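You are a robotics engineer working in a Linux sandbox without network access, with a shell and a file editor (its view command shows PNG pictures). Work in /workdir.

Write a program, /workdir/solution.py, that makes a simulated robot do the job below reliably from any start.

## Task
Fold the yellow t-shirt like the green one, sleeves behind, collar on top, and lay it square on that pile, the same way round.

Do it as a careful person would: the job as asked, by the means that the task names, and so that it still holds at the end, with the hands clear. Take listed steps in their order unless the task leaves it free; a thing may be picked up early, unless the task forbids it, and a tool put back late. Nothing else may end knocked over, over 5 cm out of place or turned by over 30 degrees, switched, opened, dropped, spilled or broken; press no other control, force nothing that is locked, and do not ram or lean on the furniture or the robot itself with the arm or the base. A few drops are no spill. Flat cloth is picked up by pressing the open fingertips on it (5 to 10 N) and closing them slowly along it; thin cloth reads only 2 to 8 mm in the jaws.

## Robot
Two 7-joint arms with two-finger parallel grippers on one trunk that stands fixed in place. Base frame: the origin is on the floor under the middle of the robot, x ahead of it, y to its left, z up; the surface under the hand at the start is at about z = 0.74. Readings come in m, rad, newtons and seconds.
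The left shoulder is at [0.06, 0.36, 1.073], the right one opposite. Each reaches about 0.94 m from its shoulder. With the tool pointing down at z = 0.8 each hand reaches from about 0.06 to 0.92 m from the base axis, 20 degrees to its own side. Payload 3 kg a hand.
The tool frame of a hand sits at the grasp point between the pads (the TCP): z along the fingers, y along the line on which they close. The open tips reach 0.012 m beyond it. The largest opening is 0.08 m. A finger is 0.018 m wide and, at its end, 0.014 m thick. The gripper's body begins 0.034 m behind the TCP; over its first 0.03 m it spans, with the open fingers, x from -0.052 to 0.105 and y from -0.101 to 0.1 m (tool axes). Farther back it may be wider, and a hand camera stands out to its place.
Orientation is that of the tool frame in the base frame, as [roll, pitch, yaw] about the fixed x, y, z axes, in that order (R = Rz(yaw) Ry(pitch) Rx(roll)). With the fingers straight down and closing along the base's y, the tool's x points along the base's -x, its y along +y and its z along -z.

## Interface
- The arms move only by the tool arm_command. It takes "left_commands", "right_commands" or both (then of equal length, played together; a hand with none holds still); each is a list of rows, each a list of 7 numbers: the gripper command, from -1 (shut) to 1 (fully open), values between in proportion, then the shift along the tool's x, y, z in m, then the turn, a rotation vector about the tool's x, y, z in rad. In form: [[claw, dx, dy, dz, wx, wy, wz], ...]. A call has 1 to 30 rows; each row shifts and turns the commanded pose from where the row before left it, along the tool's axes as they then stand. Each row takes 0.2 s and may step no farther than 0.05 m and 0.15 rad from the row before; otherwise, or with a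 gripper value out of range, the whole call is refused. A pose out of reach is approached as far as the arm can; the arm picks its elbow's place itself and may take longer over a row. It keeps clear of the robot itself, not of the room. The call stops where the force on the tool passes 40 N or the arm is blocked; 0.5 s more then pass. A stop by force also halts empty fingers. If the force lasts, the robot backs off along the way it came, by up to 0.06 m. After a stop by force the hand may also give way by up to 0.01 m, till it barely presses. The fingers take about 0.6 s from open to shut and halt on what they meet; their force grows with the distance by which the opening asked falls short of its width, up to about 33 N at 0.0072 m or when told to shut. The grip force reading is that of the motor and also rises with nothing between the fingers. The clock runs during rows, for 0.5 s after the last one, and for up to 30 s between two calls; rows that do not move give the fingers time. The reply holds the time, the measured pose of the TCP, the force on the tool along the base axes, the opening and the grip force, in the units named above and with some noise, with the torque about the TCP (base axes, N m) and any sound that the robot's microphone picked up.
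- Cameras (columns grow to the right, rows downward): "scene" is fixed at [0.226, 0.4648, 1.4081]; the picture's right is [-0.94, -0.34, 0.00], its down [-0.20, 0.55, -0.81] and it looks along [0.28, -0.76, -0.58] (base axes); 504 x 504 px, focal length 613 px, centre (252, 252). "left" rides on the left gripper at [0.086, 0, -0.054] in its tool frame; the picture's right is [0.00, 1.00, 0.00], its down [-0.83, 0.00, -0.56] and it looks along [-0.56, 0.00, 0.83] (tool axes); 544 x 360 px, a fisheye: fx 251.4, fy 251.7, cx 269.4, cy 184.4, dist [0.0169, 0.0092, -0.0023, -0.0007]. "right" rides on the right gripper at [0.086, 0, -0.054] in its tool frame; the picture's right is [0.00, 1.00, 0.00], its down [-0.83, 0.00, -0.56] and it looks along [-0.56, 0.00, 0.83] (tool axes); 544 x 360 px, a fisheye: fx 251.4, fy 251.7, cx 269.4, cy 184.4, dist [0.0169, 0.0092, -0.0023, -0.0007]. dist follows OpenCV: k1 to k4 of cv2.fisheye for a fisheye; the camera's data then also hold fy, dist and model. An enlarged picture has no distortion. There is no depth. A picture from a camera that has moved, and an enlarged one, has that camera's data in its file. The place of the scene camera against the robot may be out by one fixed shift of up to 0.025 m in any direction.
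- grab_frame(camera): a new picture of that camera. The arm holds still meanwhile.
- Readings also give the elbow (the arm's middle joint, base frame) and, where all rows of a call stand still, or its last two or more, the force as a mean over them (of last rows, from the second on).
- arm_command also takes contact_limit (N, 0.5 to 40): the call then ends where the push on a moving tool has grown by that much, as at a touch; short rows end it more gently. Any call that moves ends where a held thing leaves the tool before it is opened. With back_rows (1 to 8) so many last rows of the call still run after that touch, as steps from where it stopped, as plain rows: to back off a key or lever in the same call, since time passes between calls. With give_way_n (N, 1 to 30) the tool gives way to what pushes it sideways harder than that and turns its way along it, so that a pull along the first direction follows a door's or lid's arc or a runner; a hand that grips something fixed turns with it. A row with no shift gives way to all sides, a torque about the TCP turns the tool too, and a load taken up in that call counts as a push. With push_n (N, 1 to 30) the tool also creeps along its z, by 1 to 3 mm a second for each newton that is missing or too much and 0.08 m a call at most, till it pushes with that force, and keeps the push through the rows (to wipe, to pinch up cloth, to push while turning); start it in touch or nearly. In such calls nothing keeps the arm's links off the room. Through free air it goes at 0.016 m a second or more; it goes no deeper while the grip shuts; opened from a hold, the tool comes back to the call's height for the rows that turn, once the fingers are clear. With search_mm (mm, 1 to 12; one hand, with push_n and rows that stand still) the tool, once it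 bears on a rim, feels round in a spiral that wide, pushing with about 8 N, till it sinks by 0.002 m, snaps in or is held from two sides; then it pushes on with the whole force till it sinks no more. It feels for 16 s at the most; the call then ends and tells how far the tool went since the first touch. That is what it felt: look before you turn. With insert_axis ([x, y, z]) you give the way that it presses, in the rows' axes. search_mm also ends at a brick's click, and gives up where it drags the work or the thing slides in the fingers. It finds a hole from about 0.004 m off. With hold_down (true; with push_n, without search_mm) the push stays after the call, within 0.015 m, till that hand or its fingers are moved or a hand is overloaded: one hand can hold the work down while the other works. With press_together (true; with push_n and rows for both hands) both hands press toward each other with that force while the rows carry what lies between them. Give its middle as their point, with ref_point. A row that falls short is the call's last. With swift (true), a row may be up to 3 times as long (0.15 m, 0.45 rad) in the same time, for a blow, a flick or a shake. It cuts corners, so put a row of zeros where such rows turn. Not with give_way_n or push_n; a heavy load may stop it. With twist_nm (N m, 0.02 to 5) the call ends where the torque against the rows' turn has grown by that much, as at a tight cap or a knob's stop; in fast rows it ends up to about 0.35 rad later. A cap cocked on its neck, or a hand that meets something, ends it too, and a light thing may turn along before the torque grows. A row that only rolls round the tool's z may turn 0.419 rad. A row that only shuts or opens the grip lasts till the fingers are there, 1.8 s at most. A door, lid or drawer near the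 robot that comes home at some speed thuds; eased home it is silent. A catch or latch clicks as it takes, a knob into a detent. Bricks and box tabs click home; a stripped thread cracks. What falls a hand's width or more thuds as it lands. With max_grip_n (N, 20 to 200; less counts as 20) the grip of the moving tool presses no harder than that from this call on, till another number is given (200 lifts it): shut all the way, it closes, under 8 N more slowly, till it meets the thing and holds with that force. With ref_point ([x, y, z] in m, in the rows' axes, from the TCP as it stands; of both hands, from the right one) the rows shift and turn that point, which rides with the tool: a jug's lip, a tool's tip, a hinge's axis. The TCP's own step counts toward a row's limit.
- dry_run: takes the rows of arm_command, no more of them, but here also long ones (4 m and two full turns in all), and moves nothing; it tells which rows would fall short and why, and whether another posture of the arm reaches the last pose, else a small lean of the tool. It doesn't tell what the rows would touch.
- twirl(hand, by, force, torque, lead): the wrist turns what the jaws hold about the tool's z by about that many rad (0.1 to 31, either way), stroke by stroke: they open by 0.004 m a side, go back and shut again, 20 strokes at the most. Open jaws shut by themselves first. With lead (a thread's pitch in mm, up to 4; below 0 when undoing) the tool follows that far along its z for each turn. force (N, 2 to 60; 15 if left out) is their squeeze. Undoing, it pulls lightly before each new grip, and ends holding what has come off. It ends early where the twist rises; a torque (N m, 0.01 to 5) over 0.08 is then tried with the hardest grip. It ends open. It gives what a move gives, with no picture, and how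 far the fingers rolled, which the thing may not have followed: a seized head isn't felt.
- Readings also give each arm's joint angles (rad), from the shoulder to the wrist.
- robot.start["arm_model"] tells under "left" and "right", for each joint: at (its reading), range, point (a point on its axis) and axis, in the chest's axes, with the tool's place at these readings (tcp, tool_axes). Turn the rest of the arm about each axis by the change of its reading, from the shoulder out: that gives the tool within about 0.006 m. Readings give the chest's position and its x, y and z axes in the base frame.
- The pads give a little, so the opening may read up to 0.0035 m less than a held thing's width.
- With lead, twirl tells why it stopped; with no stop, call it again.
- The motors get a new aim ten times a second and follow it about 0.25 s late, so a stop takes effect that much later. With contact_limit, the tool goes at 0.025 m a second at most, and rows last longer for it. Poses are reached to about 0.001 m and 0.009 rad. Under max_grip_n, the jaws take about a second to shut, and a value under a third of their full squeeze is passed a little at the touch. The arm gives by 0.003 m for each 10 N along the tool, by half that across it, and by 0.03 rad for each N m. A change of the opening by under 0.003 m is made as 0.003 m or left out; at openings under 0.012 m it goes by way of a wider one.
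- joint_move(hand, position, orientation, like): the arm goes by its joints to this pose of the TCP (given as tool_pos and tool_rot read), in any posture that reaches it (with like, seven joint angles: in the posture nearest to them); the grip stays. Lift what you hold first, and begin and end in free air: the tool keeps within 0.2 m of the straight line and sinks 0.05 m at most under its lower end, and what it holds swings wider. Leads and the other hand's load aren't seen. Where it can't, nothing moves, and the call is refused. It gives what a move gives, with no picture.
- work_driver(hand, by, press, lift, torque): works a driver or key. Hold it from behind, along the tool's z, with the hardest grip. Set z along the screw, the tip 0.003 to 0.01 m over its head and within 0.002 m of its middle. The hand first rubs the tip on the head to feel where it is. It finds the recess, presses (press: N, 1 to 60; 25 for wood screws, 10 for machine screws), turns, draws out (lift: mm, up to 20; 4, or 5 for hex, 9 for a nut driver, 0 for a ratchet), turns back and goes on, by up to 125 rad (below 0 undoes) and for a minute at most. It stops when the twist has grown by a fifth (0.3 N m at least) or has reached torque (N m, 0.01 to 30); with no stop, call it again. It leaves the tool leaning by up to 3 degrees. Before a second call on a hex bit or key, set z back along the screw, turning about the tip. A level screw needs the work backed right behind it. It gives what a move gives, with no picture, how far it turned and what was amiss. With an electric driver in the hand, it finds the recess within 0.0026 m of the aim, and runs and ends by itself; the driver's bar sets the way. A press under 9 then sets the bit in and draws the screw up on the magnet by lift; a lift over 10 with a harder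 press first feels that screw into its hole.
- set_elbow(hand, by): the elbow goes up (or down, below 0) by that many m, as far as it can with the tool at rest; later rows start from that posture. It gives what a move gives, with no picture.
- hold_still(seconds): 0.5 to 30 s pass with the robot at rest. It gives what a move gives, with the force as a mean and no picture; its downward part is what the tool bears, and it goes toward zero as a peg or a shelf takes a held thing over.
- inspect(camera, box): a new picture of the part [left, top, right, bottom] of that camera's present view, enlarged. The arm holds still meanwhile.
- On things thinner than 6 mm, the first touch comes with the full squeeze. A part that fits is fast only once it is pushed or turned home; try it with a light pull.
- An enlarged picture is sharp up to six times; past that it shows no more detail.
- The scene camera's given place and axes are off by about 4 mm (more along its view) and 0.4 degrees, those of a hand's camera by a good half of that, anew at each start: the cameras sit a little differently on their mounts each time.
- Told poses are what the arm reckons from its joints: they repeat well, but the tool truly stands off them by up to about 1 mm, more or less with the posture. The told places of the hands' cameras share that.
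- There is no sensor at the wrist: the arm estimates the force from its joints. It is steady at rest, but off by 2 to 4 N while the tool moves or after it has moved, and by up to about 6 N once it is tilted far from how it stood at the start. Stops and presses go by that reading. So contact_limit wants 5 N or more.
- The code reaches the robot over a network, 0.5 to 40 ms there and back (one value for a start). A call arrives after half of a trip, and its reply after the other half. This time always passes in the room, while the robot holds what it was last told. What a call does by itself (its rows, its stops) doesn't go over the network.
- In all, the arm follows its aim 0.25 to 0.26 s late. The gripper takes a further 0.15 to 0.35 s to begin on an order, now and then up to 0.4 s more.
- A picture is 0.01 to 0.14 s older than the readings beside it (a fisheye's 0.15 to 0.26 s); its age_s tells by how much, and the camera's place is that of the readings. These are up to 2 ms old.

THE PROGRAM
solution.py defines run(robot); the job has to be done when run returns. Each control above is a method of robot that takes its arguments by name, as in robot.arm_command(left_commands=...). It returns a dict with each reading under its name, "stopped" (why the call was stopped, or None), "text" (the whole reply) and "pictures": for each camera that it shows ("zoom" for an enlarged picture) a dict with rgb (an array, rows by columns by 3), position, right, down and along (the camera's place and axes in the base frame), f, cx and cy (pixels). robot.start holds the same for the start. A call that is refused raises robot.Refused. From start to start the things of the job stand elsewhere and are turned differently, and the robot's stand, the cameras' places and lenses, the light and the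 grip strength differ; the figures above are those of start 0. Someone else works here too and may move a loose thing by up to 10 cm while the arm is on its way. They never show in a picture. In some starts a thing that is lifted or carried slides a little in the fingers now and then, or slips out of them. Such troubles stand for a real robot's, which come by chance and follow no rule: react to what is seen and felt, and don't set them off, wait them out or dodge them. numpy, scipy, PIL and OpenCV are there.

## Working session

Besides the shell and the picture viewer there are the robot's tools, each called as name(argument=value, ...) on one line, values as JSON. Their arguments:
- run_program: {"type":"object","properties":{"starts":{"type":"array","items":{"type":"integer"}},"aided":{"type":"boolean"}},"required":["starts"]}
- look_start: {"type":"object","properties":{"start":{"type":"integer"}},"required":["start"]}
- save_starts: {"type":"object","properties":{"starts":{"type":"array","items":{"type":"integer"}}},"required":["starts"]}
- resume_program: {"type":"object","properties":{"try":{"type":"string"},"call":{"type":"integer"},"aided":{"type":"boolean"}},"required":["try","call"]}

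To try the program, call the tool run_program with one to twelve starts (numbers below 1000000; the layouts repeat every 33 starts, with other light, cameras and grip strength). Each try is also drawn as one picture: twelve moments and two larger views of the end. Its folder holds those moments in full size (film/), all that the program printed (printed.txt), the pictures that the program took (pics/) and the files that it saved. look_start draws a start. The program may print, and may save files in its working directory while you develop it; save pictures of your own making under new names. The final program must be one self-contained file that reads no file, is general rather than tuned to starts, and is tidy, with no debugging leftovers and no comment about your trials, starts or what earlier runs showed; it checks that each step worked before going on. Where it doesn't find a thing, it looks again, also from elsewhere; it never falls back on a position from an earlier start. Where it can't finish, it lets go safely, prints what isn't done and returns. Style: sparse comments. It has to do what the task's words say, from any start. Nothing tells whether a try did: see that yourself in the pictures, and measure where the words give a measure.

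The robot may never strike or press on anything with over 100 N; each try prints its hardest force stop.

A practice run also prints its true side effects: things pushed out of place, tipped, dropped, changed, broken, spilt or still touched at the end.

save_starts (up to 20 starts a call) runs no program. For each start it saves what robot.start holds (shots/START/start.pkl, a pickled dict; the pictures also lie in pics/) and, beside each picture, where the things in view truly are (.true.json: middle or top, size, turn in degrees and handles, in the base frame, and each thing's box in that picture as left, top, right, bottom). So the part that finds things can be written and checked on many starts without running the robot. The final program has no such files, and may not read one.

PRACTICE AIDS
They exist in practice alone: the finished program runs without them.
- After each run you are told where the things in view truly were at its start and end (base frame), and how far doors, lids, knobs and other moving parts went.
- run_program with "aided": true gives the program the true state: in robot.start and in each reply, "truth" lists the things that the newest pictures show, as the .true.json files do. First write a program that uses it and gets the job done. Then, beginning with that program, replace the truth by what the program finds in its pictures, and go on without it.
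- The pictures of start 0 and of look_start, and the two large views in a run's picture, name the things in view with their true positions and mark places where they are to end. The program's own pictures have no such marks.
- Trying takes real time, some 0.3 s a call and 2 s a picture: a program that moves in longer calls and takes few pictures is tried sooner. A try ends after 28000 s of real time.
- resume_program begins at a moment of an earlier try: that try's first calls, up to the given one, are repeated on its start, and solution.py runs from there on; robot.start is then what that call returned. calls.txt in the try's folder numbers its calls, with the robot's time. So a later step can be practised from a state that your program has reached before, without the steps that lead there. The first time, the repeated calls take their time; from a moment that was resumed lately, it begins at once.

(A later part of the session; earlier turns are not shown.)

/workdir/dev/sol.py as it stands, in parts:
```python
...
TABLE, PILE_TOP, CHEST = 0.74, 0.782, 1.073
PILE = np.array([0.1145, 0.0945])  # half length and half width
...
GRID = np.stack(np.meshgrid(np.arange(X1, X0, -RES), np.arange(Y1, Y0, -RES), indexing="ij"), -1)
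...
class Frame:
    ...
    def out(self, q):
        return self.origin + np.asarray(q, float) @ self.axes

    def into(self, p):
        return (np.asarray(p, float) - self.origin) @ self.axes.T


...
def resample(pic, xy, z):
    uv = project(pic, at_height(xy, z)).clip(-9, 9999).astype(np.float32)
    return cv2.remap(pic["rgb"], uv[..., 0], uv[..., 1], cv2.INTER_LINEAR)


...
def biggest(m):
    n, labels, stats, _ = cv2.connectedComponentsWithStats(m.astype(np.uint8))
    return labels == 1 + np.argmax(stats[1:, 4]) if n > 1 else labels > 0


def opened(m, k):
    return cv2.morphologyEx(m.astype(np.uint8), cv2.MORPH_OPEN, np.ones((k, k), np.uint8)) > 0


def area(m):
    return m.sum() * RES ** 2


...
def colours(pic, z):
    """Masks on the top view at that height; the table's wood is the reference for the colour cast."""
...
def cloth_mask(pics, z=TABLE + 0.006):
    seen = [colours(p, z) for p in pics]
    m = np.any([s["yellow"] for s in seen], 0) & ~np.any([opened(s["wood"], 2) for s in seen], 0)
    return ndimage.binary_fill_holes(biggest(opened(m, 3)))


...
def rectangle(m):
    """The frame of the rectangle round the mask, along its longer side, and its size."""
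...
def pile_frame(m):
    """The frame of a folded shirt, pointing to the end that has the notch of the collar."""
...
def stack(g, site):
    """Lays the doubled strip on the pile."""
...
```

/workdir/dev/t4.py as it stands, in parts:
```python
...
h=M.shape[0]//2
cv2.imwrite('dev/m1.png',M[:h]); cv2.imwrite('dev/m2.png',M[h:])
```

```bash
cd /workdir; for s in 133 135 137 139 151 152 156 159 160 161 162 163; do echo "== $s"; cat runs/045_start$s/printed.txt | sort | uniq -c | sort -rn | head -8; done; ls runs/045_start139 runs/045_start139/film; cat dev/pk2.py
```

```text
== 133
      1 The shirt lies folded on the pile.
      1 On the pile: edges off by 1.0 cm, size by 1.0 cm, 1.0 cm sticking out.
== 135
      1 The shirt lies folded on the pile.
      1 On the pile: edges off by 0.7 cm, size by 0.6 cm, 0.7 cm sticking out.
== 137
      1 Trying again: the shirt does not lie square on the pile.
      1 Trying again: stopped in row 7 (left hand): the force on the tool passed its limit at 40 N (the readings are from after the stop); the commanded pose is now the measured one.
      1 The shirt lies folded on the pile.
      1 On the pile: edges off by 1.9 cm, size by 2.4 cm, 1.4 cm sticking out.
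      1 On the pile: edges off by 1.3 cm, size by 1.0 cm, 1.0 cm sticking out.
== 139
      1 The shirt lies folded on the pile.
      1 On the pile: edges off by 1.0 cm, size by 0.8 cm, 1.5 cm sticking out.
== 151
      1 The shirt lies folded on the pile.
      1 On the pile: edges off by 0.8 cm, size by 0.2 cm, 0.9 cm sticking out.
== 152
      1 The shirt lies folded on the pile.
      1 On the pile: edges off by 0.5 cm, size by 0.6 cm, 0.8 cm sticking out.
== 156
      1 The shirt lies folded on the pile.
      1 On the pile: edges off by 0.8 cm, size by 0.9 cm, 0.9 cm sticking out.
== 159
     10 Trying again: the arms would meet.
      2 Trying again: the cloth slipped out.
      1 Trying again: the shirt does not lie square on the pile.
      1 On the pile: edges off by 1.4 cm, size by 2.1 cm, 1.5 cm sticking out.
      1 Not done: the shirt is not folded on the pile: the arms would meet.
== 160
      1 The shirt lies folded on the pile.
      1 On the pile: edges off by 0.5 cm, size by 0.2 cm, 0.6 cm sticking out.
== 161
      1 The shirt lies folded on the pile.
      1 On the pile: edges off by 0.6 cm, size by 0.5 cm, 1.1 cm sticking out.
== 162
      1 The shirt lies folded on the pile.
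      1 On the pile: edges off by 1.2 cm, size by 0.9 cm, 1.0 cm sticking out.
== 163
      1 Trying again: stopped in row 7 (right hand): the force on the tool passed its limit at 40 N (the readings are from after the stop); the commanded pose is now the measured one.
      1 The shirt lies folded on the pile.
      1 On the pile: edges off by 0.8 cm, size by 1.1 cm, 1.2 cm sticking out.
runs/045_start139:
calls.txt
film
film.png
pics
printed.txt
solution.py

runs/045_start139/film:
00_0s.png
01_20s.png
02_45s.png
03_79s.png
04_106s.png
05_129s.png
06_162s.png
07_193s.png
08_237s.png
09_280s.png
10_334s.png
11_377s.png
"""packet checks and final looks from the saved pics: pk2.py run start..."""
import sys,glob,json; sys.path.insert(0,'/workdir/dev')
import sol; from sol import *
sol.note=lambda *a:None
def load(f):
    p=json.load(open(f[:-3]+'json')); p['rgb']=cv2.imread(f)[...,::-1].copy()
    for k in ('position','right','down','along'): p[k]=np.array(p[k])
    return p
ims=[];W=380
for st in sys.argv[2:]:
    d=f'runs/{sys.argv[1]}_start{st}'; P=None; got=[]
    for f in sorted(glob.glob(d+'/pics/*_zoom.png'),key=lambda f:int(f.split('/')[-1].split('_')[0])):
        p=load(f); n=int(f.split('/')[-1].split('_')[0])
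        prev=glob.glob(d+f'/pics/{n-1:03d}_right.png'); 
        if not prev or glob.glob(d+f'/pics/{n-2:03d}_left.png'): continue
        try: c=colours(p,PILE_TOP-0.004)
        except Trouble: continue
        m=biggest(opened(c['green'],5))
        if area(m)>0.03:
            F=pile_frame(m)
            if F: P=F; first=True
            continue
        m=cloth_mask([p],PILE_TOP+0.014)
        if P is not None and 0.03<area(m)<0.05 and GRID[m].mean(0)[1]<-0.1:
            F=P if first else Frame(rectangle(m)[0].origin,P.angle)
            s,u=np.meshgrid(np.linspace(0.16,-0.16,W),np.linspace(0.16,-0.16,W),indexing='ij')
            im=resample(p,F.out(np.stack([s,u],-1)),0.796)[...,::-1].copy(); q=W/0.32
            im=cv2.convertScaleAbs(im,alpha=150/np.percentile(im[...,2],60))
            if first: cv2.rectangle(im,(int(W/2-0.0945*q),int(W/2-0.1145*q)),(int(W/2+0.0945*q),int(W/2+0.1145*q)),(255,0,0),1)
            cv2.putText(im,f'{st} #{n}',(3,14),0,0.55,(255,255,255),2)
            if first: ims.append(im)
            first=False
while len(ims)%5: ims.append(np.zeros_like(ims[0]))
cv2.imwrite('dev/m1.png',np.vstack([np.hstack(ims[k:k+5]) for k in range(0,len(ims),5)]))
```

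```bash
cd /workdir; sed -n 1184,1300p solution.py
```

```text
# ---------------------------------------------------------------- onto the pile

def lift_strip(g, site, F, P):
    """Lifts the strip by its middle, peeling the upper half off the table, and turns it to face the pile's way."""
    (centre, facing, _), final = stance(P), facing_pile(site.pile)[0]
    beside = np.array([np.clip(site.pile.origin[0] + 0.05, 0.55, 0.65), site.pile.origin[1] + 0.2])
    peel = (0.01, 0.79), (0.1, 0.9), (0.15, 0.97), (0.15, 1.02)
    g.route(*[carrying(centre - along * F.axis, z, facing) for along, z in peel], speed=0.15, slack=0.03)
    check_hold(g, HANDS)
    g.route(carrying(beside, 1.12, final), speed=0.15, spin=0.7, slack=0.03)


def take_middle(g, site):
    """Pinches all layers of the strip on both sides of its middle; returns its frame and the two points."""
    for _ in range(3):
        F, m = find_strip(g, site)
        middle = np.mean([cloth_end(m, F, [MIDDLE, 0], [0, k]) for k in (-1, 1)], 0)
        Q = middle + [[0, -GAP / 2], [0, GAP / 2]]
        P = F.out(Q)[::facing_pile(site.pile)[1]]
        centre, facing, gap = stance(P)
        approach = [pair(centre, 0.97, facing / 2, gap + 0.12, 0, TILTS, claw_of(0.064)),
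                    pair(centre, 0.87, facing, gap + 0.02, 0, TILTS)]
        g.hurry(*approach)
        nip(g, {h: (np.array(p[:2]), R) for h, (p, R, _) in pair(centre, 0, facing, gap, 0, TILTS).items()}, 0.064, TABLE + 0.002)
        if min(map(g.width, HANDS)) > LAYERS:
            return F, P
        g.route({h: (None, None, claw_of(0.064)) for h in HANDS} | {"rows": 4})
        g.hurry(*approach[::-1])
    raise Untidy("the strip could not be pinched")


def room_to_lay(site):
    """The legs of the laying, with as much splay as the wall leaves room for."""
    least = strain(site, site.pile, 0)
    return laying(site.pile, next(s for s in (SPLAY, SPLAY / 2, 0) if strain(site, site.pile, s) < least + 0.016))


def stack(g, site):
    """Lays the doubled strip on the pile."""
    fetch_pile(g, site, find_strip(g, site)[0])
    F, P = take_middle(g, site)
    lift_strip(g, site, F, P)
    for _ in range(3):
        g.route(room_to_lay(site)[0], {"rows": 3}, speed=0.12, spin=0.8, slack=0.03)
        seen = colours(g.picture("right"), PILE_TOP - 0.004)
        pile = track(site.pile, seen["green"], seen["wood"])
        if pile is None or norm(pile.origin - site.pile.origin) < 0.018:
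            break
        site.moved(pile)
        if strain(site, pile, 0) > 0.05:
            raise Trouble("the pile was moved out of reach")
    check_hold(g, HANDS)
    g.route(*room_to_lay(site)[1:], speed=0.1, slack=0.03)
    site.shirt = site.pile.origin
    try:
        release(g, HANDS, -0.032 * site.pile.axis)
        g.hurry({"left": (g.pos("left") + [0.05, 0.25, 0.2],), "right": (g.pos("right") + [0.08, 0.04, 0.15],)})
    except Trouble:
        let_go(g, site)


def check_packet(g, site):
    """Measures the packet's edges and size against the pile's, and how far anything but the collar sticks out of it."""
    pic = over_pile(g, site, z=1.2)
    m = cloth_mask([pic], PILE_TOP + 0.014)
    if area(m) < 0.02:
        raise Untidy("the shirt is not on the pile")
    Q = site.pile.into(GRID[m])
    edges = np.array([Q.max(0), -Q.min(0)]) - PILE
    lo, hi = np.percentile(Q, [10, 90], axis=0)
    sticking = (edges + PILE - [hi, -lo] - (hi - lo) / 8).flat[1:].max()
    bare = misfit(m, corners(site.pile), 0.025)[0]
    green = area(opened(colours(pic, PILE_TOP)["green"], 3))
    off, size = np.abs(edges).max(), np.abs(edges.sum(0)).max()
    print(f"On the pile: edges off by {100 * off:.1f} cm, size by {100 * size:.1f} cm, {100 * sticking:.1f} cm sticking out.")
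    if max(off, size) > 0.023 or sticking > 0.015 or bare > 0.001 or green > 0.009:
        raise Untidy("the shirt does not lie square on the pile")


def fold(g, site):
    """Takes the steps in turn, going back where one fails; returns what went wrong in the end, if anything."""
    tries = takewhile(lambda _: g.now["clock"] < PATIENCE, count())
    steps = [lambda g, site: tuck_near_side(g, site, flatten(g, site, tries)), tuck_far_side, stack, check_packet]
    k, failures = 0, []
    while k < len(steps):
        try:
            steps[k](g, site)
            k += 1
        except Trouble as why:
            if not isinstance(why, Untidy):
                let_go(g, site)
            if len(failures) > 12 or g.now["clock"] > PATIENCE:
                return why
            print(f"Trying again: {why}.")
            failures.append(k)
            if isinstance(why, Untidy) or failures[-3:] == [k] * 3:
                k = 0


def run(robot):
    g = Rig(robot)
    try:
        site = Site(g)
        find_pile(g, site)
    except Trouble as why:
        print(f"Not done, nothing was touched: {why}.")
        return
    problem = fold(g, site)
    off = return_pile(g, site)
    try:
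        g.tuck_right()
        g.hurry({"left": ([0.4, 0.3, 1.2], outward("left"), 1.0), "right": (None, None, 1.0)})
    except Trouble:
        let_go(g, site)
    if off > 0.04:
        print(f"Not done: the pile is {100 * off:.0f} cm from where it stood.")
    print(f"Not done: the shirt is not folded on the pile: {problem}." if problem else "The shirt lies folded on the pile.")
```

```bash
cd /workdir; cat > dev/pk3.py <<'E'
"""exact packet measures from the saved check pictures"""
import sys,glob,json; sys.path.insert(0,'/workdir/dev')
import sol; from sol import *
sol.note=lambda *a:None
def load(f):
    p=json.load(open(f[:-3]+'json')); p['rgb']=cv2.imread(f)[...,::-1].copy()
    for k in ('position','right','down','along'): p[k]=np.array(p[k])
    return p
ims=[];W=560
for st in sys.argv[2:]:
    d=f'runs/{sys.argv[1]}_start{st}'; P=None; got=[]
    for f in sorted(glob.glob(d+'/pics/*_zoom.png'),key=lambda f:int(f.split('/')[-1].split('_')[0])):
        p=load(f); n=int(f.split('/')[-1].split('_')[0])
        prev=glob.glob(d+f'/pics/{n-1:03d}_right.png')
        if not prev or glob.glob(d+f'/pics/{n-2:03d}_left.png'): continue
        try: c=colours(p,PILE_TOP-0.004)
        except Trouble: continue
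        m=biggest(opened(c['green'],5))
        if area(m)>0.03:
            F=pile_frame(m)
            if F: P=F; first=True
            continue
        m=cloth_mask([p],PILE_TOP+0.014)
        if P is not None and 0.03<area(m)<0.05 and GRID[m].mean(0)[1]<-0.1:
            F=P if first else Frame(rectangle(m)[0].origin,P.angle)
            s,u=np.meshgrid(np.linspace(0.16,-0.16,W),np.linspace(0.16,-0.16,W),indexing='ij')
            im=resample(p,F.out(np.stack([s,u],-1)),0.796)[...,::-1].copy(); q=W/0.32
            im=cv2.convertScaleAbs(im,alpha=150/np.percentile(im[...,2],60))
            if first:
                for e,col in ((0,(255,0,0)),(0.015,(0,0,255))):
                    cv2.rectangle(im,(int(W/2-(0.0945+e)*q),int(W/2-(0.1145+e)*q)),(int(W/2+(0.0945+e)*q),int(W/2+(0.1145+e)*q)),col,1)
                Q=F.into(GRID[m]); edges=np.array([Q.max(0),-Q.min(0)])-PILE
                lo,hi=np.percentile(Q,[10,90],axis=0)
                print(st,n,'edges',(100*edges).round(2).tolist(),'stick',(100*(edges+PILE-[hi,-lo]-(hi-lo)/8)).round(2).tolist())
            cv2.putText(im,f'{st} #{n}',(3,14),0,0.55,(255,255,255),2)
            if first: ims.append(im)
            first=False
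while len(ims)%3: ims.append(np.zeros_like(ims[0]))
cv2.imwrite('dev/m2.png',np.vstack([np.hstack(ims[k:k+3]) for k in range(0,len(ims),3)]))
E
python3 dev/pk3.py 045 139 159 163
```

```text
139 262 edges [[0.22, -0.4], [0.54, 0.99]] stick [[0.88, 0.33], [0.79, 1.49]]
159 315 edges [[-0.19, 1.39], [0.5, 0.69]] stick [[1.01, 1.54], [0.37, 0.51]]
163 467 edges [[-0.22, 0.44], [0.83, 0.69]] stick [[1.24, 0.8], [0.71, 1.21]]
```

View /workdir/dev/m2.png

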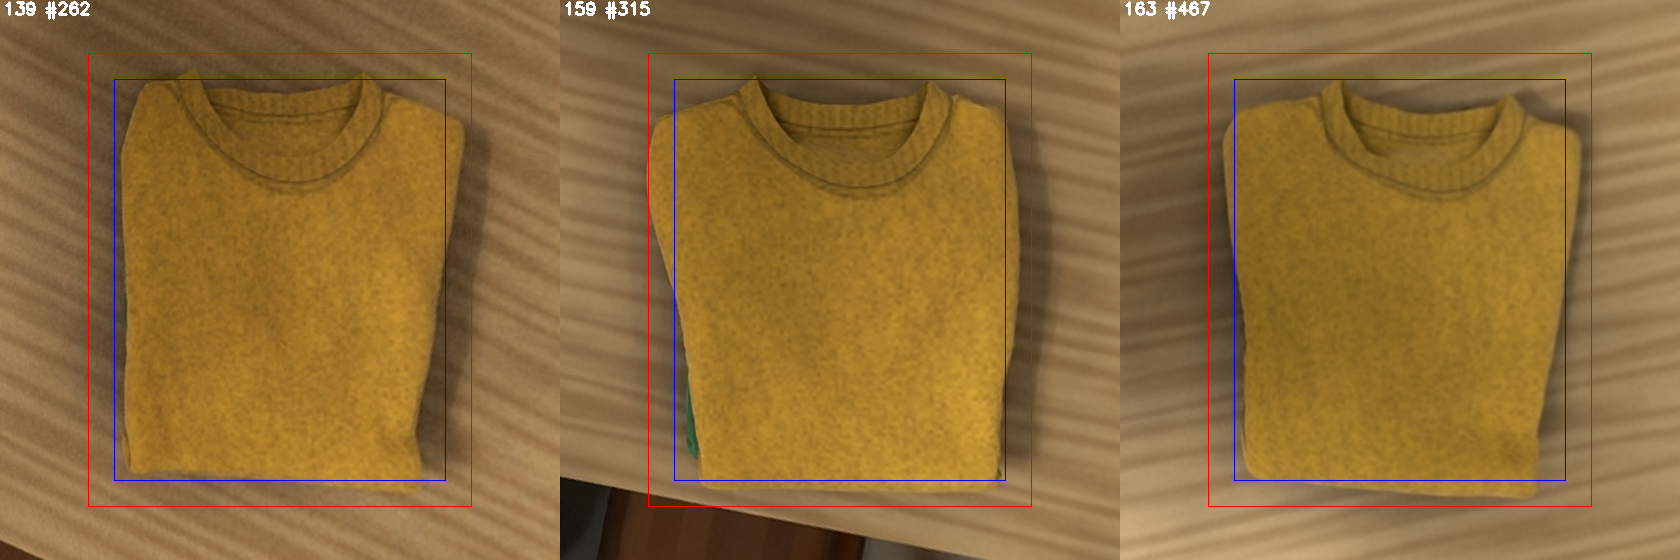

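View /workdir/runs/045_start139/film.png

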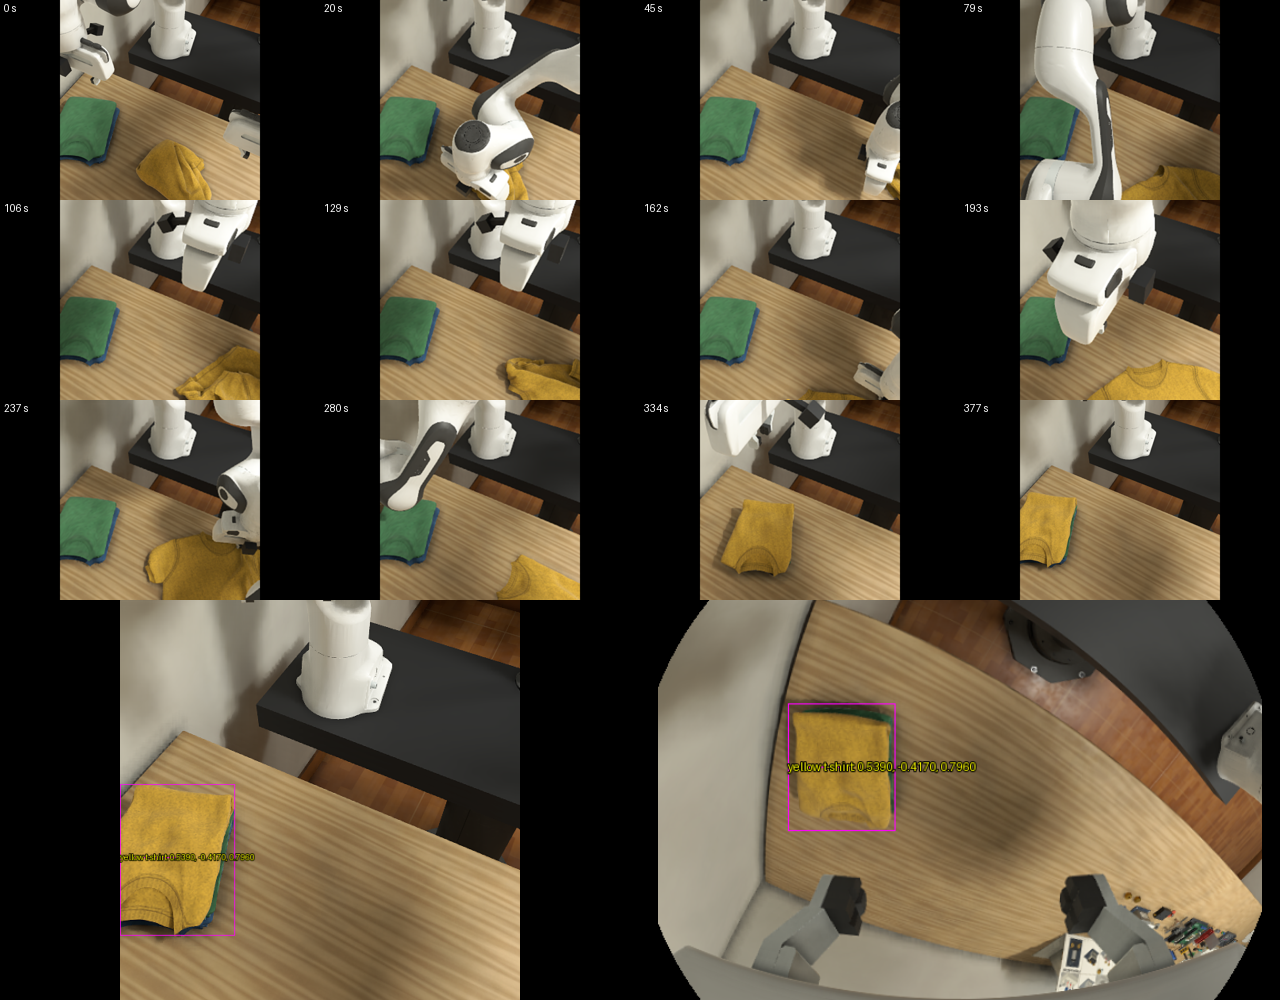

